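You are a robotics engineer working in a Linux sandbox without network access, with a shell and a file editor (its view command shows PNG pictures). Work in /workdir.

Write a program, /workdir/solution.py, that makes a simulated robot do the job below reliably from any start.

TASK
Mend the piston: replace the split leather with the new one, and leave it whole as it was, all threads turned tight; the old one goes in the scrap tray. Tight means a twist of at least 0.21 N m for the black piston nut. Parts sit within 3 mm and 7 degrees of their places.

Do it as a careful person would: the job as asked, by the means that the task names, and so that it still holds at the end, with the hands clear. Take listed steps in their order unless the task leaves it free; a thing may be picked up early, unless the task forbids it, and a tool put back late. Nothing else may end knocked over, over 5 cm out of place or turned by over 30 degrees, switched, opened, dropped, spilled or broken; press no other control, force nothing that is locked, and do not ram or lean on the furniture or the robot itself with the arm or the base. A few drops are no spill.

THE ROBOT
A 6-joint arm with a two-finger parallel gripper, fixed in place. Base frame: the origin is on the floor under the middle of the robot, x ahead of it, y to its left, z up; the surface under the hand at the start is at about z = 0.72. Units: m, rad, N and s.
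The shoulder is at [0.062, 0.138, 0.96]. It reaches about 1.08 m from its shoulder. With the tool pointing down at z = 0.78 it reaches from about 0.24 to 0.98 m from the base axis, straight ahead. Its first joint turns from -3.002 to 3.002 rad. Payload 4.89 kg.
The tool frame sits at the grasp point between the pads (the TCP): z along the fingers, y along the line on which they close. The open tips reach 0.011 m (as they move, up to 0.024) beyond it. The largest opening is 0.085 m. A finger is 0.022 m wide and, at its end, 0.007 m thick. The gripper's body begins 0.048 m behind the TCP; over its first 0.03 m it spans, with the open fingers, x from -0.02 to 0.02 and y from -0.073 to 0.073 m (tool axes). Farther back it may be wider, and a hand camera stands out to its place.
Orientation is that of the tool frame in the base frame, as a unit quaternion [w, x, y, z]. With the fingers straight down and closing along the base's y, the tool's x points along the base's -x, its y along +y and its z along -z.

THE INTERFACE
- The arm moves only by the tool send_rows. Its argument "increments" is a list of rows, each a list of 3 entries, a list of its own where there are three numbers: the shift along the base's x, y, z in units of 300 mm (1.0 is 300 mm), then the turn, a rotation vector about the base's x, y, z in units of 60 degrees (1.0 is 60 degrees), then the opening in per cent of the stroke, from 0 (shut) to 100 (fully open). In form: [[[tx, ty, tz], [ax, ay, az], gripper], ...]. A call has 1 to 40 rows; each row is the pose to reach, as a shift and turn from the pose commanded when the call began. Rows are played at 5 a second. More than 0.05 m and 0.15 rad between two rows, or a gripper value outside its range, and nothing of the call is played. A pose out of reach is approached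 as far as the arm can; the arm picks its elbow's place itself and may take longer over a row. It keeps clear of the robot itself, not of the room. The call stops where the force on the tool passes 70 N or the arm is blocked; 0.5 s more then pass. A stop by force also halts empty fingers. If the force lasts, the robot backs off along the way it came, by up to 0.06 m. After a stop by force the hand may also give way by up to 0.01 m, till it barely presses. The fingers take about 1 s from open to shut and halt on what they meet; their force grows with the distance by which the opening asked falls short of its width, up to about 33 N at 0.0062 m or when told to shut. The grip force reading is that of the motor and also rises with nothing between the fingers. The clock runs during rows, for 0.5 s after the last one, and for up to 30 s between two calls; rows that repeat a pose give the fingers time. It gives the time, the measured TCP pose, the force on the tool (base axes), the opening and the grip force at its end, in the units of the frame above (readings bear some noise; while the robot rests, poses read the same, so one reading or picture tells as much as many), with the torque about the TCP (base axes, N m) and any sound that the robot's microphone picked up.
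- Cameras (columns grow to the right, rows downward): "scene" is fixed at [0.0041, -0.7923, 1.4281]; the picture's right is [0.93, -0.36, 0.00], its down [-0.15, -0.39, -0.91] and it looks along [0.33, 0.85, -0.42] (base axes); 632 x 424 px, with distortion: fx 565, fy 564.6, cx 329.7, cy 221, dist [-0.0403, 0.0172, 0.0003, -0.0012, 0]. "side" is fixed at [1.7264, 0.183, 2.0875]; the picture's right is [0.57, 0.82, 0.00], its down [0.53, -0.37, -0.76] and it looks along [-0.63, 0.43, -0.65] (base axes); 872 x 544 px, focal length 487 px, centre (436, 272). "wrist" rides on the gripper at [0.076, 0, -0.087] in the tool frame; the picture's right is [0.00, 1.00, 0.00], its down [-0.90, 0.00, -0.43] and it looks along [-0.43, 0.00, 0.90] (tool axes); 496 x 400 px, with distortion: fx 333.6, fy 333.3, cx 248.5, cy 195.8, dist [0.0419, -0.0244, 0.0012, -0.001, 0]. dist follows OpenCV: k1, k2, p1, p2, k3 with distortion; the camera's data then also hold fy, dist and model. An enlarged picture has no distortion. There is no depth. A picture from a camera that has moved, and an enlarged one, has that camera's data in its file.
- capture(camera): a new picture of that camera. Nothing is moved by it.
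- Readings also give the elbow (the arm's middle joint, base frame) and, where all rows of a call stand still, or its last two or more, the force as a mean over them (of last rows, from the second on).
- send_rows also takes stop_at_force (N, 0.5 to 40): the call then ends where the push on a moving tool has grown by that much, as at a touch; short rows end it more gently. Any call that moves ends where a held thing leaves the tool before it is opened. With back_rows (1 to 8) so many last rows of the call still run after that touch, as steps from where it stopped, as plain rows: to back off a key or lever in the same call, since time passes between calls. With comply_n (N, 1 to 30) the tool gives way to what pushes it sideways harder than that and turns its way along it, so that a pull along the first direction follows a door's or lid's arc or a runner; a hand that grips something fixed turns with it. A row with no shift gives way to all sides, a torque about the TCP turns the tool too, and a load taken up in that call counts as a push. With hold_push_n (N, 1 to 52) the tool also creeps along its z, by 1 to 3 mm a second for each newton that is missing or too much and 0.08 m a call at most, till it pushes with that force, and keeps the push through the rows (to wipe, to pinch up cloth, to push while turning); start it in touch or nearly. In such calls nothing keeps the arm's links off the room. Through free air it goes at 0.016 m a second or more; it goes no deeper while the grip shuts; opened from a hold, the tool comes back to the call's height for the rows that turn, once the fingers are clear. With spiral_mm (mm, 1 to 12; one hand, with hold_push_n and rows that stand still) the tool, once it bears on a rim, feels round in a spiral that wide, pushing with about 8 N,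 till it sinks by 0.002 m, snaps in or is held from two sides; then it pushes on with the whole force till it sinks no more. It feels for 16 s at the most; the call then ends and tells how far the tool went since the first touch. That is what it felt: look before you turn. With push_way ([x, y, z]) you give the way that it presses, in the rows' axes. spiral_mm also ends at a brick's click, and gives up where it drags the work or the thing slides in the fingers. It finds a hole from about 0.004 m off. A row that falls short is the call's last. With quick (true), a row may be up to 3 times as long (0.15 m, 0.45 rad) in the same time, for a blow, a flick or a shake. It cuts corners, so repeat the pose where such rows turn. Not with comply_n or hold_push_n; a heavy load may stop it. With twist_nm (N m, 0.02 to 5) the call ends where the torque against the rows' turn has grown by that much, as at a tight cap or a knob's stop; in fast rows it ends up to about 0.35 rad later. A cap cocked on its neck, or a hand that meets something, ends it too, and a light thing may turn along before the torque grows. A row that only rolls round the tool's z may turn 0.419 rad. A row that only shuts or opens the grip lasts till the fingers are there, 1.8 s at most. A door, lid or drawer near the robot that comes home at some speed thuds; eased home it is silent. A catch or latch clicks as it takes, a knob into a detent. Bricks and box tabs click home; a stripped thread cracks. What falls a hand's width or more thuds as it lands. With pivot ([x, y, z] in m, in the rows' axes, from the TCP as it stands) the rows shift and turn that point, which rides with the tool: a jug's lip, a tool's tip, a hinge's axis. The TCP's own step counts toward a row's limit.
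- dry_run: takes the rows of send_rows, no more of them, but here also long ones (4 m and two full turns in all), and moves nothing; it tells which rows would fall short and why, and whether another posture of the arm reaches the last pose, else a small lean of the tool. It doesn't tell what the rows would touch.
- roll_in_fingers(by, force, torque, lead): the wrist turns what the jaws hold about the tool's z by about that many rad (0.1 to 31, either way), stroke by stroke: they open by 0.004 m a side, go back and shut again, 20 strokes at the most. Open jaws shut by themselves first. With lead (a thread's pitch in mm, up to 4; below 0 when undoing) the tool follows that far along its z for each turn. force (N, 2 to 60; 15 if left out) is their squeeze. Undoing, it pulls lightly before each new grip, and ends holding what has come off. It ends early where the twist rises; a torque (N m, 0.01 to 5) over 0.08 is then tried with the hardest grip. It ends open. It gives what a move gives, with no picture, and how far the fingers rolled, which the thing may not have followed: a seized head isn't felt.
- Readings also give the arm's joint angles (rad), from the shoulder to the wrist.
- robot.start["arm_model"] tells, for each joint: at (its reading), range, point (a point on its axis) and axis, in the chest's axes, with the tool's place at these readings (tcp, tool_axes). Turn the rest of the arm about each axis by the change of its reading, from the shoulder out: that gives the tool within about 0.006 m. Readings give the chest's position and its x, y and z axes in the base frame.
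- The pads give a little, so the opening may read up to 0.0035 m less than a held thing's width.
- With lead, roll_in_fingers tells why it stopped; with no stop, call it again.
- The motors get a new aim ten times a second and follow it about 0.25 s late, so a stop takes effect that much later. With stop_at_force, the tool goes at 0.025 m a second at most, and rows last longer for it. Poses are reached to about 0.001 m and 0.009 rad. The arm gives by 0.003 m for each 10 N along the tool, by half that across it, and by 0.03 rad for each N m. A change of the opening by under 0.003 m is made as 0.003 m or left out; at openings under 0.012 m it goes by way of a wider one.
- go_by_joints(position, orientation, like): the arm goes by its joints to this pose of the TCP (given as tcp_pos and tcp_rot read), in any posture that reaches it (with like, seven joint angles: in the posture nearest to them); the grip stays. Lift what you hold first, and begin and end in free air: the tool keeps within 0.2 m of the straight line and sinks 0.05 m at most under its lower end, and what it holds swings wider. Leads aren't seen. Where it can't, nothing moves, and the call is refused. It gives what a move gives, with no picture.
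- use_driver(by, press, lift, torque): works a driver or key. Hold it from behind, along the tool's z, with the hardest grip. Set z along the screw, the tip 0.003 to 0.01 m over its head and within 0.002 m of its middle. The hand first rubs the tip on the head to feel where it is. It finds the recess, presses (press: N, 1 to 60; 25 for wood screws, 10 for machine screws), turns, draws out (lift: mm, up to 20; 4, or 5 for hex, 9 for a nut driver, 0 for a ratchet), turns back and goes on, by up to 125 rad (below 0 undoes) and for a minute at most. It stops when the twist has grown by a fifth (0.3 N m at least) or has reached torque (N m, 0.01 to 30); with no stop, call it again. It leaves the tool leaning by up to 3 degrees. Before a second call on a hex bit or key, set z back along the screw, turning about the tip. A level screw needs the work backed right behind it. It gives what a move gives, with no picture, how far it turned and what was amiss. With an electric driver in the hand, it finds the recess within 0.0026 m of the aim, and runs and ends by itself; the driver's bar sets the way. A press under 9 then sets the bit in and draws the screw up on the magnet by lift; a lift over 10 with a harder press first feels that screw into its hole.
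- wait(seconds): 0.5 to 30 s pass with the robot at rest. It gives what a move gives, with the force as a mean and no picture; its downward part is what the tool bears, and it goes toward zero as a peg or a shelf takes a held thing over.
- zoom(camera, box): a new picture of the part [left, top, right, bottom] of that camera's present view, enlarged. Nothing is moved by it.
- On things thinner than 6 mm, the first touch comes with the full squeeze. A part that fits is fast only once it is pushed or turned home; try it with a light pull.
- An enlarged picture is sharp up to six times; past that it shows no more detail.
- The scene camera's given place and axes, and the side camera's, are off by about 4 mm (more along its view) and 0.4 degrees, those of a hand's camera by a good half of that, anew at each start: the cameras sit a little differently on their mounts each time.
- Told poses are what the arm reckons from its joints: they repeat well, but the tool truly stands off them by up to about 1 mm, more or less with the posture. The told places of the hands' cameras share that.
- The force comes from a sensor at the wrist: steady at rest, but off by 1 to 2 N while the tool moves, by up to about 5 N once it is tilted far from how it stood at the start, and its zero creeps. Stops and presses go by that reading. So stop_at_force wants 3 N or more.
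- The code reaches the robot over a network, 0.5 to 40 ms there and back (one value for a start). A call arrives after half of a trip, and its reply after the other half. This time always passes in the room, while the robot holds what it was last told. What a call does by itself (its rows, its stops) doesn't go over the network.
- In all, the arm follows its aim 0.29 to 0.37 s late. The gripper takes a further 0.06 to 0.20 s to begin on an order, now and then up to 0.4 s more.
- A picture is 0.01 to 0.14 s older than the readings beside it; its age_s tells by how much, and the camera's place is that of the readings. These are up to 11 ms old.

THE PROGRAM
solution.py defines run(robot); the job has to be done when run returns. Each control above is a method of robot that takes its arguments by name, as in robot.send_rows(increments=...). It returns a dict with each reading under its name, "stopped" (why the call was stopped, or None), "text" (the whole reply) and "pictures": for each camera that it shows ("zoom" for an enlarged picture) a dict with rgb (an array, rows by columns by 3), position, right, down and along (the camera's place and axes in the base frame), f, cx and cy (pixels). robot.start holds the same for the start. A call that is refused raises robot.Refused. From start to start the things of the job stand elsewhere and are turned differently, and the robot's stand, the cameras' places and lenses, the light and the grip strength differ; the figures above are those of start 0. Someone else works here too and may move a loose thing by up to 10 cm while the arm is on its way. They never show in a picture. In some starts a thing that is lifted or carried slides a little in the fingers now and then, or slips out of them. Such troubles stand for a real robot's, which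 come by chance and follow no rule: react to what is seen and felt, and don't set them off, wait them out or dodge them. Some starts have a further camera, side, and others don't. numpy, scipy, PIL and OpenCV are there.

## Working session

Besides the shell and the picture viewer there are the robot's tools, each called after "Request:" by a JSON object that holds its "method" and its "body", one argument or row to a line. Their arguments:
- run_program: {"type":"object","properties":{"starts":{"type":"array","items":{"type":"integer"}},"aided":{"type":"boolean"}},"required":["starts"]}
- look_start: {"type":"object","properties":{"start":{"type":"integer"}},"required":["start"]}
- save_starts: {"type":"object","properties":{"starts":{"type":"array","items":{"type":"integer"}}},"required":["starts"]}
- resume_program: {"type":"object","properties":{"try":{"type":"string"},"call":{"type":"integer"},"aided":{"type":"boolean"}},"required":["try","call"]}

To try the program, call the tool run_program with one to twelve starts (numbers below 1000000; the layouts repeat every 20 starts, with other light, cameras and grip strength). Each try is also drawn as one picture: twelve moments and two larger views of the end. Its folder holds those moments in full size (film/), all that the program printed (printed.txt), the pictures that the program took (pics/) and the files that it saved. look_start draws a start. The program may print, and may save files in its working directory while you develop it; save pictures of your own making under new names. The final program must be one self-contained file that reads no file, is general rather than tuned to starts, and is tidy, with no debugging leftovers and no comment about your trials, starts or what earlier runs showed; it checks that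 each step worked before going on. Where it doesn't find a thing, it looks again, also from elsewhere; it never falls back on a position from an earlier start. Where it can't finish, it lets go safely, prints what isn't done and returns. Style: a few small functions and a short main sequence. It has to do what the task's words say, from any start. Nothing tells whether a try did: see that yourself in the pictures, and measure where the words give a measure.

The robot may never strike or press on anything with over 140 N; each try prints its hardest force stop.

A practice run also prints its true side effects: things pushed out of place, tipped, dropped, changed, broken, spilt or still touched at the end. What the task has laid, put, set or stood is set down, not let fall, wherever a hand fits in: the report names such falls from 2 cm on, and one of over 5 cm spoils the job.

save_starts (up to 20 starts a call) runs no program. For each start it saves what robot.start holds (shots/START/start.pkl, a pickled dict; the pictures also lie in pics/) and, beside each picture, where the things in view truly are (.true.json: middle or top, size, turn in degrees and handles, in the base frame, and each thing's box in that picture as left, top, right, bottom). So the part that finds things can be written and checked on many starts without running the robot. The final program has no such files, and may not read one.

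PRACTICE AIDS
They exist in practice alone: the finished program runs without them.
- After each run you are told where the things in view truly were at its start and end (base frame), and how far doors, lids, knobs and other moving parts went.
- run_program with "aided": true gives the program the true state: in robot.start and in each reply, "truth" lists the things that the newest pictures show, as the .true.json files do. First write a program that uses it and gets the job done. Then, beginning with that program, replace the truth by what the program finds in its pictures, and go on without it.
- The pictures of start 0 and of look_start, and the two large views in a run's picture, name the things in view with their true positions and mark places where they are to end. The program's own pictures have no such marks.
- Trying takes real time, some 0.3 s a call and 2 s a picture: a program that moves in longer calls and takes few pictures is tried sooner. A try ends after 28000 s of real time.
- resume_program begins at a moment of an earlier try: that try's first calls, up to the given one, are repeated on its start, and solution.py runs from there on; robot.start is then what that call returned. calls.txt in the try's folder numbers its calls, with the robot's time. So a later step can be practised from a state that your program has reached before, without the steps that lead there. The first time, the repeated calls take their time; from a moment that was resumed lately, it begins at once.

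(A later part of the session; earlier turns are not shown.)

Request:
{"method": "run_program", "body": {
  "starts": [0,8,10,18],
  "aided": true
}}

```text
start 0: the program ran to its end; ended at 475 s after 216 calls; force stops 0; side effects: none; picture: runs/010_start0/film.png
truly, at the start (base frame, m): new leather middle [0.612, 0.242, 0.726], turned 106.0 degrees; brass spreader middle [0.78, 0.37, 0.748], turned -90.0 degrees; red valve disc middle [0.78, 0.37, 0.763], turned -90.0 degrees; black piston nut middle [0.78, 0.37, 0.775], turned -90.0 degrees; split leather middle [0.78, 0.37, 0.741], turned -90.0 degrees; scrap top [0.609, 0.011, 0.724], turned -94.0 degrees; scrap tray middle [0.609, 0.011, 0.731], turned -94.0 degrees
truly, at the end (base frame, m): new leather middle [0.691, 0.303, 0.726], turned 165.0 degrees; brass spreader middle [0.584, 0.341, 0.73], turned -90.0 degrees; red valve disc middle [0.648, 0.459, 0.725], turned -90.0 degrees; black piston nut middle [0.66, 0.371, 0.727], turned -114.0 degrees; split leather middle [0.608, 0.011, 0.73], turned -92.0 degrees; scrap top [0.609, 0.011, 0.724], turned -94.0 degrees; blue dripper middle [0.774, 0.592, 0.743], turned -90.0 degrees; blue dripper middle [0.818, 0.592, 0.743], turned -90.0 degrees; scrap tray middle [0.609, 0.011, 0.731], turned -94.0 degrees
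=0.0 
    #202 send_rows8 {'stop_at_force': 5} t=455 p=[0.6883, 0.3025, 0.7409] yaw=-0.17 lean=[0.002 0.002] F=[-0.2, -0.4, -0.2] Mz=-0.02 op=0.0684 gf=0.2 
    #203 send_rows4  t=457 p=[0.6884, 0.3025, 0.7413] yaw=-0.17 lean=[0.002 0.002] F=[-0.4, -0.9, 2.3] Mz=-0.03 op=0.0516 gf=7.9 mean force: [-0.34, -0.46, 1.37]
  <pick True
  >mount new leather 
    >slip_on new leather 0.015 
      #204 send_rows6  t=459 p=[0.6885, 0.3024, 0.7742] yaw=-0.17 lean=[0.002 0.002] F=[-0.5, -0.1, -0.8] Mz=-0.03 op=0.0512 gf=7.9 
      #205 send_rows7  t=461 p=[0.7803, 0.3696, 0.81] yaw=0.00 lean=[-0.004  0.002] F=[-0.5, -0.1, -0.6] Mz=-0.02 op=0.0512 gf=8.0 
      #206 capture 
      #207 zoom [145, 164, 349, 367]
      fit new leather guess=[0.7803 0.3696 0.8003] top=[0.7846 0.3697 0.7954] n=[-3.4  0.1] agree=0.68 err(mm)=[ 4.  -0.3 -5.6] truetilt=0
    <slip_on False
    >park new leather 
      >set_down new leather [0.689  0.3028 0.7196] 0 0.0 
        #208 send_rows2  t=462 p=[0.7801, 0.3694, 0.8157] yaw=0.00 lean=[-0.004  0.002] F=[-0.3, -0.3, -1.2] Mz=-0.03 op=0.0512 gf=7.7 
        #209 send_rows7  t=464 p=[0.6892, 0.3032, 0.7811] yaw=-0.00 lean=[-0.004  0.002] F=[-0.4, -0.1, -0.4] Mz=-0.02 op=0.0512 gf=8.1 
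        #210 send_rows15 {'stop_at_force': 4} t=468 p=[0.6893, 0.3027, 0.7414] yaw=0.00 lean=[-0.002  0.002] F=[-0.4, -0.5, -0.3] Mz=0.0 op=0.0512 gf=8.0 stopped in row 15: the force on the tool changed by as much as was asked; the commanded pose now lies on the row's line, as far along as the tool got
        >let_go new leather 
          #211 send_rows4  t=470 p=[0.6893, 0.3027, 0.7414] yaw=0.00 lean=[-0.002  0.002] F=[-0.5, -0.4, -0.5] Mz=0.0 op=0.0679 gf=0.1 mean force: [-0.32, -0.47, -0.44]
          #212 send_rows6  t=471 p=[0.6892, 0.3028, 0.8297] yaw=0.00 lean=[-0.002  0.002] F=[-0.8, -0.3, -1.3] Mz=-0.04 op=0.0679 gf=0.0 
      <set_down True
  >locate new leather 
    #213 send_rows2  t=473 p=[0.6892, 0.3028, 0.8296] yaw=0.00 lean=[-0.004  0.002] F=[-0.4, -0.8, -1.0] Mz=-0.04 op=0.0852 gf=0.0 
    #214 capture 
    #215 zoom [186, 114, 310, 238]
    fit new leather guess=[0.6892 0.3032 0.7316] top=[0.6898 0.3027 0.7321] n=[0.3 0.2] agree=1.00 err(mm)=[-1.2 -0.3  0.1] truetilt=0
  <locate Pose([0.6898 0.3027 0.7321] tilt 0.3)
Not finished: the new leather did not get to its place.
>withdraw 
  #216 send_rows7  t=475 p=[0.6893, 0.3029, 1.0497] yaw=-0.00 lean=[-0.002  0.002] F=[-0.1, -0.3, -0.6] Mz=-0.02 op=0.0852 gf=0.1 
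END t 474.9 calls 216 cpu 4.2

start 8: the program ran to its end; ended at 481 s after 226 calls; force stops 0; side effects: none; picture: runs/010_start8/film.png
truly, at the start (base frame, m): new leather middle [0.665, 0.235, 0.726], turned -94.0 degrees; brass spreader middle [0.63, 0.32, 0.748], turned -90.0 degrees; red valve disc middle [0.63, 0.32, 0.763], turned -90.0 degrees; black piston nut middle [0.63, 0.32, 0.775], turned -90.0 degrees; split leather middle [0.63, 0.32, 0.741], turned -90.0 degrees; scrap top [0.526, 0.062, 0.724], turned -70.0 degrees; scrap tray middle [0.526, 0.062, 0.731], turned -70.0 degrees; pump piston leaflet middle [0.909, 0.282, 0.853], turned -89.0 degrees
truly, at the end (base frame, m): new leather middle [0.438, 0.3, 0.726], turned -45.0 degrees; brass spreader middle [0.49, 0.408, 0.73], turned -89.0 degrees; red valve disc middle [0.494, 0.24, 0.725], turned -90.0 degrees; black piston nut middle [0.51, 0.32, 0.727], turned -114.0 degrees; split leather middle [0.526, 0.063, 0.73], turned -67.0 degrees; scrap top [0.526, 0.062, 0.724], turned -70.0 degrees; scrap tray middle [0.526, 0.062, 0.731], turned -70.0 degrees; blue dripper middle [0.624, 0.542, 0.743], turned -90.0 degrees
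 -0.] agree=1.00 err(mm)=[-0.7 -0.2  0.1] truetilt=0
    #212 send_rows3  t=459 p=[0.4385, 0.2993, 0.7602] yaw=-0.00 lean=[0.002 0.004] F=[-0.1, -0.4, 0.4] Mz=0.0 op=0.068 gf=0.1 
    #213 send_rows8 {'stop_at_force': 5} t=461 p=[0.4386, 0.2992, 0.7416] yaw=-0.00 lean=[0.002 0.004] F=[0.5, -0.2, 0.5] Mz=0.01 op=0.068 gf=0.1 
    #214 send_rows4  t=463 p=[0.4386, 0.2993, 0.742] yaw=-0.00 lean=[0.002 0.004] F=[-0.2, -0.7, 4.7] Mz=0.0 op=0.0512 gf=9.2 mean force: [0.24, -0.1, 2.28]
  <pick True
  >mount new leather 
    >slip_on new leather 0.015 
      #215 send_rows6  t=465 p=[0.4387, 0.2996, 0.7732] yaw=-0.00 lean=[0.002 0.004] F=[0.0, 0.1, -0.7] Mz=-0.04 op=0.0512 gf=8.9 
      #216 send_rows10  t=468 p=[0.63, 0.3199, 0.811] yaw=-0.00 lean=[0.002 0.004] F=[-0.2, -0.2, 0.1] Mz=-0.02 op=0.0512 gf=9.4 
      #217 capture 
      #218 zoom [139, 161, 354, 376]
      fit new leather guess=[0.63   0.3199 0.8007] top=[0.6331 0.3197 0.7956] n=[-4.3 -0. ] agree=0.69 err(mm)=[ 3.6 -0.2 -5.4] truetilt=0
    <slip_on False
    >park new leather 
      >set_down new leather [0.4386 0.2995 0.7197] 0 0.0 
        #219 send_rows10  t=470 p=[0.4385, 0.2998, 0.7745] yaw=-0.00 lean=[0.002 0.004] F=[0.4, -0.4, 0.2] Mz=0.0 op=0.0512 gf=9.5 
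        #220 send_rows14 {'stop_at_force': 4} t=474 p=[0.4383, 0.2999, 0.7421] yaw=-0.00 lean=[0.002 0.004] F=[-0.2, -0.2, 1.7] Mz=0.0 op=0.0512 gf=9.5 stopped in row 13: the force on the tool changed by as much as was asked; the commanded pose now lies on the row's line, as far along as the tool got
        >let_go new leather 
          #221 send_rows4  t=476 p=[0.4383, 0.2999, 0.7421] yaw=-0.00 lean=[0.002 0.004] F=[0.1, -0.5, 0.5] Mz=0.0 op=0.068 gf=0.1 mean force: [0.0, -0.38, 0.51]
          #222 send_rows6  t=477 p=[0.4383, 0.2997, 0.8298] yaw=-0.00 lean=[0.002 0.004] F=[-0.2, -0.3, -0.4] Mz=-0.03 op=0.068 gf=0.1 
      <set_down True
  >locate new leather 
    #223 send_rows2  t=479 p=[0.4383, 0.2997, 0.8298] yaw=-0.00 lean=[0.002 0.004] F=[-0.1, -0.2, -0.3] Mz=-0.01 op=0.0848 gf=0.1 
    #224 capture 
    #225 zoom [181, 110, 310, 238]
    fit new leather guess=[0.4385 0.2998 0.7317] top=[0.4383 0.3001 0.7321] n=[ 0.  -0.1] agree=0.99 err(mm)=[0.3 0.1 0.1] truetilt=0
  <locate Pose([0.4383 0.3001 0.7321] tilt 0.1)
Not finished: the new leather did not get to its place.
>withdraw 
  #226 send_rows7  t=481 p=[0.4381, 0.2998, 1.0495] yaw=-0.00 lean=[0.002 0.004] F=[0.0, 0.2, 0.0] Mz=0.0 op=0.0848 gf=0.1 
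END t 480.8 calls 226 cpu 3.9

start 10: the program ran to its end; ended at 372 s after 319 calls; force stops 0; side effects: none; picture: runs/010_start10/film.png
truly, at the start (base frame, m): new leather middle [0.761, 0.097, 0.726], turned -167.0 degrees; brass spreader middle [0.68, 0.37, 0.748], turned -90.0 degrees; red valve disc middle [0.68, 0.37, 0.763], turned -90.0 degrees; black piston nut middle [0.68, 0.37, 0.775], turned -90.0 degrees; split leather middle [0.68, 0.37, 0.741], turned -90.0 degrees; scrap top [0.519, 0.045, 0.724], turned -85.0 degrees
truly, at the end (base frame, m): new leather middle [0.761, 0.097, 0.726], turned -167.0 degrees; brass spreader middle [0.68, 0.37, 0.748], turned -90.0 degrees; red valve disc middle [0.68, 0.37, 0.763], turned -90.0 degrees; black piston nut middle [0.561, 0.369, 0.727], turned -108.0 degrees; split leather middle [0.68, 0.37, 0.741], turned -90.0 degrees; scrap top [0.519, 0.045, 0.724], turned -85.0 degrees; short wall middle [0.965, 0.066, 0.771], turned 180.0 degrees; pump piston leaflet middle [1.019, 0.413, 0.853], turned -82.0 degrees; wire guard middle [0.965, 0.038, 0.771], turned 180.0 degrees; scrap tray middle [0.519, 0.045, 0.731], turned -85.0 degrees; short wall middle [0.965, 0.01, 0.771], turned 180.0 degrees
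er guess=[0.6804 0.3694 0.747 ] top=[0.68   0.3701 0.7462] n=[0.2 0. ] agree=0.48 err(mm)=[-0.   0.1 -0.8] truetilt=0
      #305 send_rows8  t=368 p=[0.5696, 0.501, 1.0501] yaw=0.00 lean=[ 0.002 -0.002] F=[0.3, -0.2, 0.2] Mz=-0.01 op=0.0852 gf=0.0 
      #306 capture 
      #307 zoom [85, 256, 135, 306]
      fit split leather guess=[0.8312 0.294  0.732 ] top=[0.8299 0.2945 0.7321] n=[-1.2 -2.4] agree=0.09 err(mm)=[150.  -75.2 -14.9] truetilt=0
      #308 zoom [355, 257, 404, 307]
      fit split leather guess=[0.8332 0.702  0.732 ] top=[0.8355 0.7013 0.7322] n=[-1.5  2.6] agree=0.10 err(mm)=[155.7 331.  -14.8] truetilt=0
      #309 zoom [15, 364, 57, 400]
      fit split leather guess=[1.0652 0.122  0.732 ] top=[1.0573 0.1314 0.7322] n=[-0.4 -0.3] agree=0.10 err(mm)=[ 377.4 -238.6  -14.8] truetilt=0
      #310 zoom [437, 364, 479, 400]
      fit split leather guess=[1.0652 0.88   0.732 ] top=[1.0603 0.878  0.7308] n=[-0.9 -1.7] agree=0.10 err(mm)=[380.4 508.2 -16.2] truetilt=0
      #311 zoom [115, 166, 174, 225]
      fit split leather guess=[0.6804 0.3694 0.747 ] top=[0.6802 0.3694 0.7456] n=[0.1 0. ] agree=0.48 err(mm)=[ 0.2 -0.6 -1.4] truetilt=0
      #312 send_rows9  t=371 p=[0.7205, 0.2487, 1.0496] yaw=0.00 lean=[0.002 0.   ] F=[-0.6, 0.5, 0.3] Mz=0.0 op=0.0852 gf=0.0 
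      #313 capture 
      #314 zoom [244, 276, 292, 324]
      fit split leather guess=[1.0199 0.2822 0.732 ] top=[1.0259 0.281  0.7289] n=[ 1.1 -2.6] agree=0.16 err(mm)=[345.8 -88.7 -18.1] truetilt=0
      #315 zoom [0, 128, 50, 188]
      fit split leather guess=[ 0.7859 -0.0358  0.732 ] top=[ 0.7931 -0.0339  0.7334] n=[ 1.9 -0. ] agree=0.23 err(mm)=[ 112.9 -403.9  -13.6] truetilt=0
      #316 zoom [354, 256, 403, 306]
      fit split leather guess=[0.9819 0.4482 0.732 ] top=[0.9896 0.4512 0.7278] n=[-0.5 -0.2] agree=0.12 err(mm)=[309.7  81.2 -19.2] truetilt=0
      #317 zoom [15, 365, 57, 400]
      fit split leather guess=[ 1.2159 -0.1298  0.732 ] top=[ 1.2269 -0.122   0.7304] n=[-0.2  1. ] agree=0.09 err(mm)=[ 547.  -492.1  -16.6] truetilt=0
      #318 zoom [323, 36, 392, 106]
      fit split leather guess=[0.6804 0.3694 0.747 ] top=[0.6794 0.37   0.7463] n=[ 0.1 -0.3] agree=0.53 err(mm)=[-0.6 -0.  -0.7] truetilt=0
    <search Pose([0.6794 0.37   0.7463] tilt 0.3)
Not finished: the split leather cannot be made out.
>withdraw 
  #319 send_rows2  t=372 p=[0.7204, 0.2491, 1.0497] yaw=0.00 lean=[0.002 0.   ] F=[-0.5, 0.8, 0.5] Mz=-0.01 op=0.0852 gf=0.0 
END t 372.4 calls 319 cpu 9.1

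start 18: the program ran to its end; ended at 452 s after 201 calls; force stops 0; side effects: none; picture: runs/010_start18/film.png
truly, at the start (base frame, m): new leather middle [0.838, 0.046, 0.726], turned 75.0 degrees; brass spreader middle [0.73, 0.27, 0.748], turned -90.0 degrees; red valve disc middle [0.73, 0.27, 0.763], turned -90.0 degrees; black piston nut middle [0.73, 0.27, 0.775], turned -90.0 degrees; split leather middle [0.73, 0.27, 0.741], turned -90.0 degrees; scrap top [0.55, -0.093, 0.724], turned -56.0 degrees; blue dripper middle [0.724, 0.492, 0.743], turned -90.0 degrees; red dripper middle [0.724, 0.538, 0.743], turned -90.0 degrees
truly, at the end (base frame, m): new leather middle [0.537, 0.25, 0.726], turned 66.0 degrees; brass spreader middle [0.591, 0.356, 0.73], turned -90.0 degrees; red valve disc middle [0.594, 0.191, 0.725], turned -90.0 degrees; black piston nut middle [0.611, 0.27, 0.727], turned -131.0 degrees; split leather middle [0.552, -0.095, 0.73], turned -57.0 degrees; scrap top [0.55, -0.093, 0.724], turned -56.0 degrees; blue dripper middle [0.724, 0.492, 0.743], turned -90.0 degrees
 0.015 
      #190 send_rows6  t=437 p=[0.5377, 0.2494, 0.7733] yaw=-0.00 lean=[0.002 0.002] F=[0.2, -0.1, 0.6] Mz=0.01 op=0.0519 gf=12.7 hardest press of base, trunk or arm so far: 76 N / stops so far: 5
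      #191 send_rows10  t=439 p=[0.7311, 0.2698, 0.8107] yaw=-0.00 lean=[0.002 0.002] F=[-0.4, 0.2, 0.2] Mz=0.0 op=0.0519 gf=13.4 hardest press of base, trunk or arm so far: 76 N / stops so far: 5
      #192 capture 
      #193 zoom [137, 166, 347, 377]
      fit new leather guess=[0.7311 0.2698 0.8007] top=[0.736  0.2698 0.7938] n=[-5.7  0.1] agree=0.68 err(mm)=[ 6.6 -0.2 -7.2] truetilt=0
    <slip_on False
    >park new leather 
      >set_down new leather [0.5379 0.2497 0.72  ] 0 0.0 
        #194 send_rows10  t=442 p=[0.5375, 0.2496, 0.7741] yaw=0.00 lean=[ 0.002 -0.004] F=[0.1, -0.2, 0.7] Mz=-0.01 op=0.0519 gf=13.0 hardest press of base, trunk or arm so far: 76 N / stops so far: 5
        #195 send_rows14 {'stop_at_force': 4} t=445 p=[0.5381, 0.25, 0.7419] yaw=-0.00 lean=[ 0.002 -0.004] F=[0.1, 0.5, 1.3] Mz=-0.02 op=0.0519 gf=12.8 hardest press of base, trunk or arm so far: 76 N / stops so far: 5 / stopped in row 13: the force on the tool changed by as much as was asked; the commanded pose now lies on the row's line, as far along as the tool got
        >let_go new leather 
          #196 send_rows4  t=447 p=[0.5381, 0.25, 0.742] yaw=-0.00 lean=[ 0.002 -0.004] F=[0.3, 0.6, 1.0] Mz=-0.01 op=0.0683 gf=0.1 mean force: [0.16, 0.46, 1.14] / hardest press of base, trunk or arm so far: 76 N / stops so far: 5
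          #197 send_rows6  t=449 p=[0.5382, 0.2499, 0.8303] yaw=-0.00 lean=[ 0.002 -0.004] F=[0.3, -0.1, 0.5] Mz=0.01 op=0.0683 gf=0.0 hardest press of base, trunk or arm so far: 76 N / stops so far: 5
      <set_down True
  >locate new leather 
    #198 send_rows2  t=450 p=[0.5374, 0.2491, 0.8294] yaw=0.00 lean=[ 0.002 -0.004] F=[0.3, 0.1, 1.2] Mz=-0.01 op=0.085 gf=0.1 hardest press of base, trunk or arm so far: 76 N / stops so far: 5
    #199 capture 
    #200 zoom [182, 114, 309, 241]
    fit new leather guess=[0.5375 0.2496 0.732 ] top=[0.5385 0.2494 0.7323] n=[-0.3  0.2] agree=0.99 err(mm)=[ 1.5 -0.7  0.3] truetilt=0
  <locate Pose([0.5385 0.2494 0.7323] tilt 0.4)
Not finished: the new leather did not get to its place.
>withdraw 
  #201 send_rows7  t=452 p=[0.5367, 0.2493, 1.0501] yaw=0.00 lean=[ 0.002 -0.004] F=[0.3, -0.1, 0.5] Mz=0.03 op=0.085 gf=0.1 hardest press of base, trunk or arm so far: 76 N / stops so far: 5
END t 452.4 calls 201 cpu 3.9
```

```bash
cd /workdir && cut -c1-260 runs/010_start0/printed.txt | head -230
```

```text
>survey 
  >search piston <lambda> 
    #1 send_rows5  t=2 p=[0.5696, 0.2507, 1.0499] yaw=-0.00 lean=[-0.002  0.   ] F=[-0.3, -0.2, -0.2] Mz=-0.01 op=0.0852 gf=0.1 
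    #2 capture 
    #3 zoom [317, 253, 356, 292]
    fit piston nut guess=[0.774  0.3667 0.783 ] top=[0.7804 0.3691 0.7768] n=[0.3 0.2] agree=0.87 err(mm)=[ 0.4 -0.9 -5.7] truetilt=0
  <search Pose([0.7804 0.3691 0.7768] tilt 0.4)
  >search new leather <lambda> [0.7804 0.3691] 
    #4 send_rows6  t=4 p=[0.7207, 0.3685, 1.0495] yaw=0.00 lean=[-0.002  0.   ] F=[-0.2, -0.2, -0.3] Mz=-0.02 op=0.0852 gf=0.0 
    #5 capture 
    #6 zoom [253, 300, 300, 346]
    fit new leather guess=[1.068  0.4149 0.732 ] top=[1.0699 0.4158 0.7364] n=[ 0.3 -1.6] agree=0.31 err(mm)=[457.8 174.    4.4] truetilt=0
    #7 zoom [92, 0, 164, 43]
    fit new leather guess=[0.618  0.2429 0.732 ] top=[0.6121 0.2406 0.7279] n=[0.  0.1] agree=0.79 err(mm)=[ 0.1 -1.4 -4.1] truetilt=0
  <search Pose([0.6121 0.2406 0.7279] tilt 0.1)
  >locate_tray 
    >search scrap tray <lambda> None 
      #8 send_rows6  t=6 p=[0.5701, 0.2494, 1.0503] yaw=0.00 lean=[0. 0.] F=[-0.1, 0.4, 0.0] Mz=-0.02 op=0.0852 gf=0.0 
      #9 capture 
    <search (array([0.6072, 0.0162]), np.float64(-0.10471975511965978))
    #10 send_rows9  t=8 p=[0.607, 0.0167, 0.9704] yaw=0.00 lean=[0. 0.] F=[-0.3, 0.0, 0.1] Mz=0.0 op=0.0852 gf=0.0 
    #11 capture 
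  <tray (array([0.6073, 0.0111]), np.float64(-0.03490658503988659)) {'name': 'scrap', 'top': [0.609, 0.011, 0.724], 'size': [0.104, 0.079], 'yaw': -94.0}
>feel_bench 
  >choose_spots 
    #12 send_rows14  t=12 p=[0.6308, 0.3689, 0.9699] yaw=0.00 lean=[0. 0.] F=[-0.1, 0.3, 0.1] Mz=0.0 op=0.0852 gf=0.0 
    #13 capture 
  <spots [array([0.6599, 0.3682]), array([0.6599, 0.4382]), array([0.5979, 0.4022]), array([0.5979, 0.3322])]
  #14 send_rows7  t=14 p=[0.6593, 0.3684, 0.7651] yaw=0.00 lean=[0. 0.] F=[-0.1, 0.3, 0.0] Mz=-0.02 op=0.0852 gf=0.0 
  #15 send_rows17 {'stop_at_force': 4} t=18 p=[0.6601, 0.3679, 0.7302] yaw=-0.00 lean=[0. 0.] F=[-0.4, 0.2, 0.2] Mz=0.0 op=0.0852 gf=0.3 stopped in row 15: the force on the tool changed by as much as was asked; the commanded pose now lies on the row's line, as
  #16 send_rows4  t=19 p=[0.6598, 0.3681, 0.8303] yaw=-0.00 lean=[0. 0.] F=[0.0, 0.1, -0.4] Mz=-0.02 op=0.0852 gf=0.1 
>calibrate 
  >locate piston nut 
    #17 send_rows5  t=21 p=[0.7803, 0.369, 0.829] yaw=0.00 lean=[-0.002  0.   ] F=[-0.1, -0.2, 0.0] Mz=-0.01 op=0.0852 gf=0.0 
    #18 capture 
    #19 zoom [192, 165, 303, 275]
    fit piston nut guess=[0.7804 0.3691 0.7826] top=[0.7794 0.3694 0.7809] n=[2.9 0.1] agree=0.73 err(mm)=[-0.9 -0.6 -1.5] truetilt=0
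  <locate Pose([0.7794 0.3694 0.7809] tilt 2.9)
  #20 send_rows13  t=24 p=[0.7793, 0.3702, 0.7986] yaw=-1.57 lean=[ 0.003 -0.003] F=[-0.6, 0.0, 0.2] Mz=-0.01 op=0.0852 gf=0.0 
  #21 capture 
  #22 zoom [180, 194, 315, 329]
  fit piston nut guess=[0.7794 0.3694 0.7826] top=[0.78   0.3685 0.7783] n=[ 0. -0.] agree=0.82 err(mm)=[-0.  -1.5 -4.2] truetilt=0
  #23 send_rows13  t=28 p=[0.7796, 0.3701, 0.7987] yaw=-0.00 lean=[0. 0.] F=[-0.4, -0.1, -0.1] Mz=-0.01 op=0.0852 gf=0.2 
  #24 send_rows13  t=31 p=[0.7797, 0.3694, 0.7989] yaw=1.57 lean=[0.004 0.001] F=[-0.4, 0.2, 0.1] Mz=-0.02 op=0.0852 gf=0.0 
  #25 capture 
  #26 zoom [181, 192, 316, 327]
  fit piston nut guess=[0.7794 0.3694 0.7826] top=[0.7802 0.3706 0.778 ] n=[0. 0.] agree=0.77 err(mm)=[ 0.2  0.6 -4.5] truetilt=0
  #27 send_rows13  t=34 p=[0.7796, 0.3691, 0.7988] yaw=-0.01 lean=[-0.002  0.   ] F=[-0.3, 0.1, -0.2] Mz=-0.02 op=0.0852 gf=0.0 
  #28 capture 
  #29 zoom [181, 192, 316, 328]
  fit piston nut guess=[0.7794 0.3694 0.7826] top=[0.7811 0.3695 0.7778] n=[0. 0.] agree=0.77 err(mm)=[ 1.1 -0.5 -4.7] truetilt=0
<calibrate shift [ 0.1045  1.0363 -4.5668] axis [0.7801 0.3696] bench 0.7195999999999999
>choose_spots 
  #30 send_rows10  t=37 p=[0.6298, 0.3701, 0.9692] yaw=-0.01 lean=[0. 0.] F=[-0.3, 0.1, 0.0] Mz=-0.02 op=0.0852 gf=0.1 
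  #31 capture 
<spots [array([0.6596, 0.3705]), array([0.5936, 0.3465]), array([0.6596, 0.4405]), array([0.5936, 0.4165])]
>bring piston nut park <lambda> 
  >locate piston nut 
    #32 send_rows9  t=39 p=[0.7798, 0.369, 0.8302] yaw=-0.00 lean=[0. 0.] F=[-0.3, 0.5, -0.2] Mz=-0.02 op=0.0852 gf=0.0 
    #33 capture 
    #34 zoom [195, 163, 303, 270]
    fit piston nut guess=[0.7801 0.3696 0.7826] top=[0.7785 0.3693 0.7854] n=[3. 0.] agree=0.74 err(mm)=[-1.9 -0.7  2.9] truetilt=0
  <locate Pose([0.7785 0.3693 0.7854] tilt 3.0)
  >pick piston nut Pose([0.7785 0.3693 0.7854] tilt 3.0) 
    #35 send_rows2  t=41 p=[0.7802, 0.3699, 0.8192] yaw=-0.00 lean=[0. 0.] F=[-0.6, 0.1, 0.1] Mz=-0.01 op=0.0437 gf=0.1 
    #36 send_rows9 {'stop_at_force': 5} t=44 p=[0.7804, 0.3692, 0.7964] yaw=-0.01 lean=[0. 0.] F=[-0.2, 0.4, 0.0] Mz=-0.01 op=0.0437 gf=0.0 
    #37 send_rows4  t=46 p=[0.7804, 0.3694, 0.7964] yaw=-0.01 lean=[0. 0.] F=[-0.6, -0.5, 1.3] Mz=-0.09 op=0.0307 gf=27.6 mean force: [-0.29, 0.64, 0.39]
    >unscrew 0.026004451662611228 
      #38 roll_in_fingers0 {'by': -16, 'force': 30, 'lead': np.float64(-1.5)} t=116 p=[0.7797, 0.3698, 0.8005] yaw=2.96 lean=[ 0.003 -0.014] F=[-0.7, -0.1, -0.3] Mz=-0.02 op=0.0468 gf=0.0 mean force: [-0.49, 0.15, -0.35] / fingers rolled: -15.533 / strokes: 6
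      #39 send_rows12  t=119 p=[0.7798, 0.3695, 0.8004] yaw=1.48 lean=[-0.003  0.   ] F=[-0.2, 0.2, -0.1] Mz=-0.01 op=0.0468 gf=0.1 
      #40 send_rows12  t=122 p=[0.7798, 0.3696, 0.8008] yaw=0.00 lean=[-0.002  0.002] F=[-0.4, 0.6, 0.0] Mz=-0.01 op=0.0468 gf=0.1 
      #41 roll_in_fingers0 {'by': -16, 'force': 30, 'lead': np.float64(-1.5)} t=194 p=[0.7794, 0.3697, 0.8045] yaw=2.95 lean=[0.004 0.002] F=[-0.3, 0.4, 0.0] Mz=-0.02 op=0.046 gf=0.0 mean force: [-0.28, 0.41, -0.26] / fingers rolled: -15.533 / strokes: 6
      #42 send_rows12  t=197 p=[0.7795, 0.3697, 0.8044] yaw=1.48 lean=[-0.001 -0.001] F=[-0.4, 0.2, -0.1] Mz=-0.01 op=0.046 gf=0.1 
      #43 send_rows12  t=200 p=[0.7804, 0.3692, 0.805] yaw=0.00 lean=[-0.002  0.   ] F=[-0.4, 0.4, -0.1] Mz=0.0 op=0.046 gf=0.0 
      #44 roll_in_fingers0 {'by': -16, 'force': 30, 'lead': np.float64(-1.5)} t=239 p=[0.7806, 0.3695, 0.8125] yaw=2.96 lean=[-0.004  0.004] F=[-0.5, 0.3, -0.8] Mz=-0.03 op=0.0307 gf=32.7 fingers rolled: -9.25 / strokes: 4 / stopped: it has come off its thread
  <pick True
  >park piston nut 
    >set_down piston nut [0.6596 0.3705 0.7196] 0 0.0 
      #45 send_rows2  t=240 p=[0.7804, 0.3695, 0.8146] yaw=2.96 lean=[-0.006  0.005] F=[-0.6, 0.1, -1.2] Mz=-0.03 op=0.0307 gf=32.8 
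      #46 send_rows12  t=243 p=[0.7805, 0.3695, 0.8145] yaw=1.48 lean=[0.    0.003] F=[-0.4, 0.5, -0.7] Mz=-0.01 op=0.0307 gf=32.6 
      #47 send_rows12  t=246 p=[0.6594, 0.3703, 0.778] yaw=-0.00 lean=[-0.002 -0.002] F=[-0.4, 0.1, -0.4] Mz=-0.02 op=0.0307 gf=32.7 
      #48 send_rows14 {'stop_at_force': 4} t=249 p=[0.6602, 0.3707, 0.7503] yaw=-0.00 lean=[-0.002 -0.002] F=[-0.5, 0.0, 0.0] Mz=-0.02 op=0.0307 gf=33.0 stopped in row 12: the force on the tool changed by as much as was asked; the commanded pose now lies on th
      >let_go piston nut 
        #49 send_rows4  t=251 p=[0.6593, 0.3708, 0.7504] yaw=-0.01 lean=[-0.002 -0.002] F=[-0.3, 0.0, -0.5] Mz=-0.03 op=0.0428 gf=0.1 mean force: [-0.35, 0.08, -0.33]
        #50 send_rows5  t=253 p=[0.6593, 0.3706, 0.8294] yaw=-0.00 lean=[-0.002 -0.002] F=[-0.5, 0.2, -0.3] Mz=-0.02 op=0.0428 gf=0.0 
    <set_down True
  >locate piston nut 
    #51 send_rows2  t=255 p=[0.6595, 0.3706, 0.8294] yaw=-0.00 lean=[-0.002 -0.002] F=[-0.8, 0.2, -0.9] Mz=-0.02 op=0.0852 gf=0.1 
    #52 capture 
    #53 zoom [205, 136, 289, 220]
    fit piston nut guess=[0.6594 0.3703 0.7346] top=[0.6587 0.3702 0.7372] n=[ 1.8 -0.1] agree=0.92 err(mm)=[-1.6 -0.8  2.7] truetilt=0
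  <locate Pose([0.6587 0.3702 0.7372] tilt 1.8)
>choose_spots 
  #54 send_rows6  t=256 p=[0.6301, 0.3697, 0.9699] yaw=-0.00 lean=[-0.    -0.002] F=[-0.5, 0.2, -0.3] Mz=-0.02 op=0.0852 gf=0.0 
  #55 capture 
<spots [array([0.6473, 0.4591]), array([0.5853, 0.3431]), array([0.6893, 0.3031]), array([0.5873, 0.4171])]
>bring valve disc park <lambda> 
  >locate valve disc 
    #56 send_rows9  t=259 p=[0.78, 0.3698, 0.83] yaw=-0.00 lean=[-0.002 -0.002] F=[-0.5, -0.3, -0.2] Mz=-0.01 op=0.0852 gf=0.0 
    #57 capture 
    #58 zoom [187, 142, 307, 262]
    fit valve disc guess=[0.7801 0.3696 0.7676] top=[0.7797 0.3694 0.768 ] n=[0.6 0.1] agree=0.56 err(mm)=[-0.3 -0.6 -0. ] truetilt=0
  <locate Pose([0.7797 0.3694 0.768 ] tilt 0.6)
  >pick valve disc Pose([0.7797 0.3694 0.768 ] tilt 0.6) 
    #59 send_rows2  t=260 p=[0.7804, 0.3691, 0.7985] yaw=-0.01 lean=[-0.002 -0.002] F=[0.0, 0.3, -0.6] Mz=-0.01 op=0.0544 gf=0.1 
    #60 send_rows7 {'stop_at_force': 5} t=262 p=[0.7799, 0.3695, 0.782] yaw=-0.00 lean=[-0.002 -0.002] F=[-0.4, 0.7, -0.1] Mz=-0.02 op=0.0544 gf=0.0 
    #61 send_rows4  t=264 p=[0.7799, 0.3695, 0.7823] yaw=-0.00 lean=[-0.002 -0.002] F=[-0.8, 0.4, -0.1] Mz=-0.01 op=0.042 gf=32.3 mean force: [-0.39, 0.3, 0.27]
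  <pick True
  >park valve disc 
    >set_down valve disc [0.6473 0.4591 0.7196] 0 0.0 
      #62 send_rows5  t=266 p=[0.7801, 0.3694, 0.8131] yaw=-0.00 lean=[-0.002 -0.002] F=[-0.5, 0.2, -0.5] Mz=-0.03 op=0.042 gf=32.7 
      #63 send_rows9  t=268 p=[0.647, 0.4596, 0.7764] yaw=-0.00 lean=[-0.006  0.   ] F=[0.0, 0.0, -0.3] Mz=-0.01 op=0.042 gf=32.2 
      #64 send_rows14 {'stop_at_force': 4} t=271 p=[0.6476, 0.459, 0.7441] yaw=-0.00 lean=[-0.006  0.   ] F=[-0.1, 0.4, 0.0] Mz=-0.01 op=0.042 gf=32.6 stopped in row 13: the force on the tool changed by as much as was asked; the commanded pose now lies on the 
      >let_go valve disc 
        #65 send_rows4  t=273 p=[0.6476, 0.459, 0.7441] yaw=-0.00 lean=[-0.006  0.   ] F=[-0.2, 0.0, 0.0] Mz=-0.02 op=0.054 gf=0.0 mean force: [-0.29, 0.21, 0.05]
        #66 send_rows6  t=275 p=[0.6476, 0.4593, 0.8293] yaw=-0.00 lean=[-0.006  0.   ] F=[-0.6, -0.1, -0.8] Mz=-0.03 op=0.054 gf=0.0 
    <set_down True
  >locate valve disc 
    #67 send_rows2  t=277 p=[0.6466, 0.4595, 0.8295] yaw=-0.00 lean=[-0.006  0.   ] F=[-1.0, 0.1, -0.5] Mz=-0.03 op=0.0848 gf=0.1 
    #68 capture 
    #69 zoom [197, 126, 297, 226]
    fit valve disc guess=[0.647  0.4596 0.7296] top=[0.6469 0.4591 0.73  ] n=[0.3 0. ] agree=1.00 err(mm)=[-1.1  0.1  0. ] truetilt=0
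  <locate Pose([0.6469 0.4591 0.73  ] tilt 0.3)
>choose_spots 
  #70 send_rows7  t=279 p=[0.6301, 0.3693, 0.9702] yaw=-0.00 lean=[-0.006  0.   ] F=[-0.8, 0.4, -0.2] Mz=-0.01 op=0.0848 gf=0.0 
  #71 capture 
<spots [array([0.5837, 0.3404]), array([0.6877, 0.3024]), array([0.5857, 0.4104]), array([0.7177, 0.2384])]
>bring spreader park <lambda> 
  >locate spreader 
    #72 send_rows9  t=281 p=[0.7807, 0.3696, 0.8289] yaw=-0.00 lean=[-0.006  0.   ] F=[-0.4, 0.0, 0.2] Mz=-0.02 op=0.0848 gf=0.0 
    #73 capture 
    #74 zoom [188, 135, 306, 253]
    fit spreader guess=[0.7801 0.3696 0.7576] top=[0.7794 0.3696 0.7584] n=[0.1 0.1] agree=0.80 err(mm)=[-0.6 -0.4  0.4] truetilt=0
  <locate Pose([0.7794 0.3696 0.7584] tilt 0.2)
  >pick spreader Pose([0.7794 0.3696 0.7584] tilt 0.2) 
    #75 send_rows2  t=282 p=[0.7795, 0.3697, 0.8001] yaw=-0.00 lean=[-0.006  0.   ] F=[-0.3, 0.1, 0.3] Mz=-0.02 op=0.046 gf=0.1 
    #76 send_rows11 {'stop_at_force': 5} t=285 p=[0.7805, 0.3695, 0.771] yaw=-0.00 lean=[-0.006  0.   ] F=[-0.3, 0.2, 0.0] Mz=-0.01 op=0.046 gf=0.0 
    #77 send_rows4  t=287 p=[0.7805, 0.3695, 0.7709] yaw=-0.00 lean=[-0.006  0.   ] F=[-0.5, 0.1, 0.2] Mz=-0.02 op=0.034 gf=28.4 mean force: [-0.38, 0.21, 0.0]
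  <pick True
  >park spreader 
    >set_down spreader [0.5837 0.3404 0.7196] 0 0.0 
      #78 send_rows8  t=290 p=[0.7799, 0.3696, 0.8224] yaw=-0.00 lean=[-0.006  0.   ] F=[-0.6, -0.3, -2.3] Mz=-0.01 op=0.034 gf=28.2 
      #79 send_rows10  t=292 p=[0.5839, 0.34, 0.7843] yaw=-0.00 lean=[-0.006  0.   ] F=[-0.6, 0.3, -1.8] Mz=-0.01 op=0.034 gf=28.2 
      #80 send_rows14 {'stop_at_force': 4} t=296 p=[0.5845, 0.3407, 0.7533] yaw=-0.00 lean=[-0.006  0.   ] F=[-0.5, 0.1, 0.8] Mz=-0.01 op=0.034 gf=28.3 stopped in row 13: the force on the tool changed by as much as was asked; the commanded pose now lies on the
      >let_go spreader 
        #81 send_rows4  t=297 p=[0.5845, 0.3407, 0.7533] yaw=-0.00 lean=[-0.006  0.   ] F=[-0.3, 0.0, -0.1] Mz=-0.02 op=0.0464 gf=0.2 mean force: [-0.38, -0.02, 0.16]
        #82 send_rows5  t=299 p=[0.5841, 0.3407, 0.8298] yaw=-0.00 lean=[-0.006  0.   ] F=[-0.5, -0.1, -0.6] Mz=-0.02 op=0.0464 gf=0.0 
    <set_down True
  >locate spreader 
    #83 send_rows2  t=300 p=[0.584, 0.3398, 0.8294] yaw=-0.00 lean=[-0.006  0.   ] F=[-0.6, 0.3, -0.6] Mz=-0.02 op=0.0852 gf=0.1 
    #84 capture 
    #85 zoom [194, 128, 302, 236]
    fit spreader guess=[0.5839 0.34   0.7396] top=[0.5835 0.3406 0.74  ] n=[0.1 0.2] agree=0.90 err(mm)=[-0.5 -0.4  0. ] truetilt=0
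  <locate Pose([0.5835 0.3406 0.74  ] tilt 0.2)
>locate_tray 
  >search scrap tray <lambda> [0.6073 0.0111] 
    #86 send_rows15  t=304 p=[0.5467, 0.0115, 1.0495] yaw=-0.00 lean=[-0.006  0.   ] F=[-0.2, 0.2, -0.2] Mz=-0.01 op=0.0852 gf=0.1 
    #87 capture 
  <search (array([0.6056, 0.0093]), np.float64(-0.03490658503988659))
  #88 send_rows5  t=306 p=[0.606, 0.0093, 0.9699] yaw=-0.00 lean=[-0.006  0.   ] F=[-0.6, 0.1, 0.1] Mz=0.0 op=0.0852 gf=0.0 
  #89 capture 
<tray (array([0.607 , 0.0105]), np.float64(-0.03490658503988659)) {'name': 'scrap', 'top': [0.609, 0.011, 0.724], 'size': [0.104, 0.079], 'yaw': -94.0}
>choose_spots 
  #90 send_rows15  t=310 p=[0.6299, 0.3695, 0.9693] yaw=-0.01 lean=[-0.006  0.   ] F=[-0.3, 0.2, -0.2] Mz=-0.01 op=0.0852 gf=0.1 
  #91 capture 
<spots [array([0.6879, 0.3034]), array([0.6039, 0.4094]), array([0.7159, 0.2374]), array([0.7339, 0.4794])]
>bring split leather scrap in_tray 
  >locate split leather 
    #92 send_rows9  t=313 p=[0.7801, 0.37, 0.8298] yaw=-0.00 lean=[-0.006  0.   ] F=[-0.2, 0.4, -0.2] Mz=0.0 op=0.0852 gf=0.0 
    #93 capture 
    #94 zoom [180, 120, 313, 253]
    fit split leather guess=[0.7801 0.3696 0.7466] top=[0.7797 0.3695 0.7465] n=[0.2 0.1] agree=0.80 err(mm)=[-0.3 -0.5 -0.5] truetilt=0
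  <locate Pose([0.7797 0.3695 0.7465] tilt 0.2)
  >in_tray split leather Pose([0.7797 0.3695 0.7465] tilt 0.2) 
  <in_tray False
  >pick split leather Pose([0.7797 0.3695 0.7465] tilt 0.2) 
    #95 send_rows3  t=314 p=[0.7804, 0.3691, 0.7755] yaw=-0.00 lean=[-0.006  0.   ] F=[-0.3, 0.2, -0.2] Mz=-0.01 op=0.0684 gf=0.2 
    #96 send_rows8 {'stop_at_force': 5} t=316 p=[0.7798, 0.3691, 0.7556] yaw=-0.00 lean=[-0.006  0.   ] F=[-0.3, 0.1, -0.2] Mz=-0.01 op=0.0684 gf=0.0 
    #97 send_rows4  t=319 p=[0.7801, 0.3701, 0.7566] yaw=-0.00 lean=[-0.006  0.   ] F=[-0.2, -0.3, 2.0] Mz=-0.01 op=0.0524 gf=12.0 mean force: [-0.4, -0.26, 1.13]
  <pick True
  >scrap split leather 
    #98 send_rows8  t=321 p=[0.7801, 0.3701, 0.8102] yaw=-0.00 lean=[-0.006  0.   ] F=[-0.4, 0.2, -0.6] Mz=-0.02 op=0.0524 gf=11.8 
    #99 send_rows18  t=326 p=[0.6314, 0.0104, 0.7731] yaw=-0.00 lean=[-0.006  0.   ] F=[-0.2, -0.2, -0.7] Mz=-0.01 op=0.0524 gf=11.3 
    #100 capture 
    >set_down split leather [0.607  0.0105] 0.004 -0.03490658503988659 
      #101 send_rows2  t=327 p=[0.6071, 0.0099, 0.7741] yaw=-0.03 lean=[ 0.002 -0.002] F=[-0.2, 0.1, -0.5] Mz=-0.01 op=0.0524 gf=11.5 
      #102 send_rows13 {'stop_at_force': 4} t=330 p=[0.6073, 0.0103, 0.7455] yaw=-0.03 lean=[ 0.002 -0.002] F=[-0.3, 0.0, -0.3] Mz=-0.01 op=0.0524 gf=11.5 stopped in row 12: the force on the tool changed by as much as was asked; the commanded pose now lies on 
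      >let_go split leather 
        #103 send_rows4  t=331 p=[0.6073, 0.0103, 0.7455] yaw=-0.03 lean=[ 0.002 -0.002] F=[-0.6, -0.2, -0.6] Mz=-0.01 op=0.0688 gf=0.0 mean force: [-0.35, 0.05, -0.45]
        #104 send_rows6  t=333 p=[0.6072, 0.0107, 0.8291] yaw=-0.03 lean=[ 0.002 -0.002] F=[-0.4, -0.1, -0.7] Mz=-0.03 op=0.0688 gf=0.0 
    <set_down True
  >locate split leather 
    #105 send_rows2  t=334 p=[0.6069, 0.0105, 0.83] yaw=-0.01 lean=[ 0.002 -0.002] F=[-0.4, 0.0, -0.9] Mz=-0.02 op=0.0852 gf=0.1 
    #106 capture 
    #107 zoom [185, 113, 308, 237]
    fit split leather guess=[0.6071 0.0099 0.7316] top=[0.6068 0.0104 0.736 ] n=[0.2 0.1] agree=0.83 err(mm)=[-1.3 -0.6 -0. ] truetilt=0
  <locate Pose([0.6068 0.0104 0.736 ] tilt 0.3)
  >in_tray split leather Pose([0.6068 0.0104 0.736 ] tilt 0.3) 
  <in_tray True
>choose_spots 
  #108 send_rows18  t=339 p=[0.6303, 0.3691, 0.9694] yaw=-0.01 lean=[ 0.002 -0.002] F=[-0.6, -0.2, -0.2] Mz=-0.01 op=0.0852 gf=0.1 
  #109 capture 
<spots [array([0.689 , 0.3028]), array([0.603 , 0.4088]), array([0.717 , 0.2368]), array([0.733 , 0.4808])]
>bring new leather mount seated 
  >locate new leather 
    #110 send_rows8  t=341 p=[0.612, 0.2408, 0.8298] yaw=-0.01 lean=[ 0.002 -0.002] F=[-0.4, 0.0, -0.3] Mz=-0.01 op=0.0852 gf=0.1 
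    #111 capture 
    #112 zoom [186, 112, 308, 234]
    fit new leather guess=[0.6121 0.2406 0.7279] top=[0.6115 0.2422 0.732 ] n=[0.2 0.2] agree=1.00 err(mm)=[-0.5  0.2  0. ] truetilt=0
  <locate Pose([0.6115 0.2422 0.732 ] tilt 0.3)
  >pick new leather Pose([0.6115 0.2422 0.732 ] tilt 0.3) 
    #113 send_rows2  t=342 p=[0.6115, 0.2422, 0.8003] yaw=-0.01 lean=[ 0.002 -0.002] F=[-0.8, -0.1, -0.6] Mz=-0.01 op=0.0852 gf=0.2 
    #114 capture 
    #115 zoom [176, 125, 319, 268]
    fit new leather guess=[0.6115 0.2422 0.732 ] top=[0.6116 0.242  0.7318] n=[0.2 0.1] agree=1.00 err(mm)=[-0.4  0.  -0.2] truetilt=0
    #116 send_rows2  t=343 p=[0.6119, 0.2416, 0.7612] yaw=-0.01 lean=[ 0.002 -0.002] F=[-0.4, 0.0, -0.2] Mz=-0.01 op=0.0684 gf=0.0 
    #117 send_rows8 {'stop_at_force': 5} t=346 p=[0.6119, 0.242, 0.7407] yaw=-0.01 lean=[ 0.002 -0.002] F=[-0.6, 0.1, -0.2] Mz=-0.02 op=0.0684 gf=0.1 
    #118 send_rows4  t=348 p=[0.6119, 0.242, 0.7412] yaw=-0.01 lean=[ 0.002 -0.002] F=[-0.8, -0.2, 0.1] Mz=-0.03 op=0.0512 gf=8.9 mean force: [-0.65, -0.13, 0.21]
  <pick True
  >mount new leather 
    >slip_on new leather 0.015 
      #119 send_rows6  t=350 p=[0.6113, 0.2423, 0.7731] yaw=-0.01 lean=[ 0.002 -0.002] F=[-0.6, -0.3, -1.1] Mz=-0.03 op=0.0512 gf=8.6 
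      #120 send_rows11  t=353 p=[0.78, 0.37, 0.8099] yaw=-0.01 lean=[0.002 0.004] F=[-0.4, 0.0, -0.8] Mz=-0.01 op=0.0512 gf=9.3 
      #121 capture 
      #122 zoom [145, 163, 349, 367]
      fit new leather guess=[0.78   0.37   0.8003] top=[0.7838 0.37   0.7954] n=[-4.  -0.3] agree=0.66 err(mm)=[ 4.3  0.  -5.6] truetilt=0
    <slip_on False
    >park new leather 
      >set_down new leather [0.689  0.3028 0.7196] 0 0.0 
        #123 send_rows7  t=355 p=[0.6889, 0.3025, 0.7757] yaw=-0.01 lean=[0.002 0.004] F=[-0.4, -0.1, -0.7] Mz=-0.04 op=0.0512 gf=9.7 
```

```bash
cd /workdir && grep -n -m1 "hardest press" runs/010_start18/printed.txt; grep -n -i "stopped\|blocked" runs/010_start18/printed.txt | cut -c1-420 | head -30
```

```text
215:    #116 send_rows3  t=342 p=[0.845, 0.0441, 0.8124] yaw=0.00 lean=[ 0.042 -0.004] F=[-0.2, 0.1, 0.3] Mz=-0.01 op=0.0683 gf=0.0 the forearm leant on something, up to 76 N / hardest press of base, trunk or arm so far: 74 N / stops so far: 1 / stopped in row 3: the arm was blocked (forearm on something outside); the commanded pose is now the measured one
30:  #16 send_rows17 {'stop_at_force': 4} t=20 p=[0.6129, 0.2674, 0.7306] yaw=0.00 lean=[0.002 0.   ] F=[0.6, 0.2, 0.6] Mz=0.04 op=0.085 gf=0.0 stopped in row 15: the force on the tool changed by as much as was asked; the commanded pose now lies on the row's line, as far along as the tool got
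75:      #45 roll_in_fingers0 {'by': -16, 'force': 30, 'lead': np.float64(-1.5)} t=237 p=[0.7305, 0.2702, 0.8145] yaw=2.79 lean=[0.005 0.005] F=[0.4, 0.0, -0.3] Mz=0.03 op=0.0304 gf=32.9 fingers rolled: -9.076 / strokes: 4 / stopped: it has come off its thread and is still held
81:      #48 send_rows14 {'stop_at_force': 4} t=245 p=[0.6116, 0.2699, 0.7528] yaw=0.01 lean=[ 0.004 -0.002] F=[0.1, 0.1, 0.9] Mz=0.0 op=0.0304 gf=32.5 stopped in row 11: the force on the tool changed by as much as was asked; the commanded pose now lies on the row's line, as far along as the tool got
112:      #64 send_rows14 {'stop_at_force': 4} t=267 p=[0.5954, 0.1907, 0.7441] yaw=0.01 lean=[ 0.004 -0.002] F=[0.1, -0.2, 1.5] Mz=0.0 op=0.0421 gf=32.6 stopped in row 14: the force on the tool changed by as much as was asked; the commanded pose now lies on the row's line, as far along as the tool got
143:      #80 send_rows14 {'stop_at_force': 4} t=290 p=[0.5913, 0.3557, 0.7538] yaw=0.01 lean=[0.004 0.   ] F=[-0.2, -0.3, 1.8] Mz=0.0 op=0.0339 gf=27.6 stopped in row 13: the force on the tool changed by as much as was asked; the commanded pose now lies on the row's line, as far along as the tool got
186:      #102 send_rows13 {'stop_at_force': 4} t=325 p=[0.5524, -0.0949, 0.7464] yaw=0.59 lean=[-0.004 -0.001] F=[-0.2, 0.5, 2.1] Mz=-0.01 op=0.0519 gf=13.8 stopped in row 12: the force on the tool changed by as much as was asked; the commanded pose now lies on the row's line, as far along as the tool got
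215:    #116 send_rows3  t=342 p=[0.845, 0.0441, 0.8124] yaw=0.00 lean=[ 0.042 -0.004] F=[-0.2, 0.1, 0.3] Mz=-0.01 op=0.0683 gf=0.0 the forearm leant on something, up to 76 N / hardest press of base, trunk or arm so far: 74 N / stops so far: 1 / stopped in row 3: the arm was blocked (forearm on something outside); the commanded pose is now the measured one
216:    #117 send_rows25 {'stop_at_force': 5} t=346 p=[0.8444, 0.0443, 0.8089] yaw=0.00 lean=[ 0.078 -0.006] F=[-0.4, -0.3, 0.4] Mz=0.01 op=0.0683 gf=0.1 the forearm leant on something, up to 75 N / hardest press of base, trunk or arm so far: 75 N / stops so far: 2 / stopped in row 15: the arm was blocked (forearm on something outside); the commanded pose is now the measured one
232:    #126 send_rows3  t=353 p=[0.8414, 0.0447, 0.8051] yaw=0.00 lean=[ 0.038 -0.006] F=[0.0, -0.2, 0.2] Mz=0.01 op=0.0683 gf=0.1 the forearm leant on something, up to 78 N / hardest press of base, trunk or arm so far: 76 N / stops so far: 3 / stopped in row 3: the arm was blocked (forearm on something outside); the commanded pose is now the measured one
233:    #127 send_rows23 {'stop_at_force': 5} t=357 p=[0.8418, 0.0447, 0.7683] yaw=0.00 lean=[ 0.048 -0.006] F=[-0.1, -0.2, 1.5] Mz=0.0 op=0.0683 gf=0.0 the forearm leant on something, up to 73 N / hardest press of base, trunk or arm so far: 76 N / stops so far: 4 / stopped in row 16: the arm was blocked (forearm on something outside); the commanded pose is now the measured one
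249:    #136 send_rows3  t=363 p=[0.8422, 0.0456, 0.7711] yaw=0.17 lean=[0.006 0.001] F=[0.5, 0.1, 0.2] Mz=-0.01 op=0.0683 gf=0.0 the forearm leant on something, up to 55 N / hardest press of base, trunk or arm so far: 76 N / stops so far: 5 / stopped in row 3: the arm was blocked; the commanded pose is now the measured one
264:        #144 send_rows14 {'stop_at_force': 4} t=379 p=[0.5376, 0.2497, 0.7415] yaw=0.00 lean=[0.    0.002] F=[0.2, 0.0, 1.4] Mz=0.0 op=0.0523 gf=11.9 hardest press of base, trunk or arm so far: 76 N / stops so far: 5 / stopped in row 13: the force on the tool changed by as much as was asked; the commanded pose now lies on the row's line, as far along as the tool got
295:        #161 send_rows14 {'stop_at_force': 4} t=401 p=[0.5378, 0.2494, 0.7418] yaw=-0.00 lean=[0.002 0.002] F=[0.0, 0.1, 1.6] Mz=0.01 op=0.0519 gf=12.7 hardest press of base, trunk or arm so far: 76 N / stops so far: 5 / stopped in row 13: the force on the tool changed by as much as was asked; the commanded pose now lies on the row's line, as far along as the tool got
326:        #178 send_rows14 {'stop_at_force': 4} t=423 p=[0.5377, 0.2495, 0.7422] yaw=0.00 lean=[0.002 0.002] F=[0.2, 0.2, 1.1] Mz=0.01 op=0.0519 gf=12.6 hardest press of base, trunk or arm so far: 76 N / stops so far: 5 / stopped in row 13: the force on the tool changed by as much as was asked; the commanded pose now lies on the row's line, as far along as the tool got
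357:        #195 send_rows14 {'stop_at_force': 4} t=445 p=[0.5381, 0.25, 0.7419] yaw=-0.00 lean=[ 0.002 -0.004] F=[0.1, 0.5, 1.3] Mz=-0.02 op=0.0519 gf=12.8 hardest press of base, trunk or arm so far: 76 N / stops so far: 5 / stopped in row 13: the force on the tool changed by as much as was asked; the commanded pose now lies on the row's line, as far along as the tool got
```

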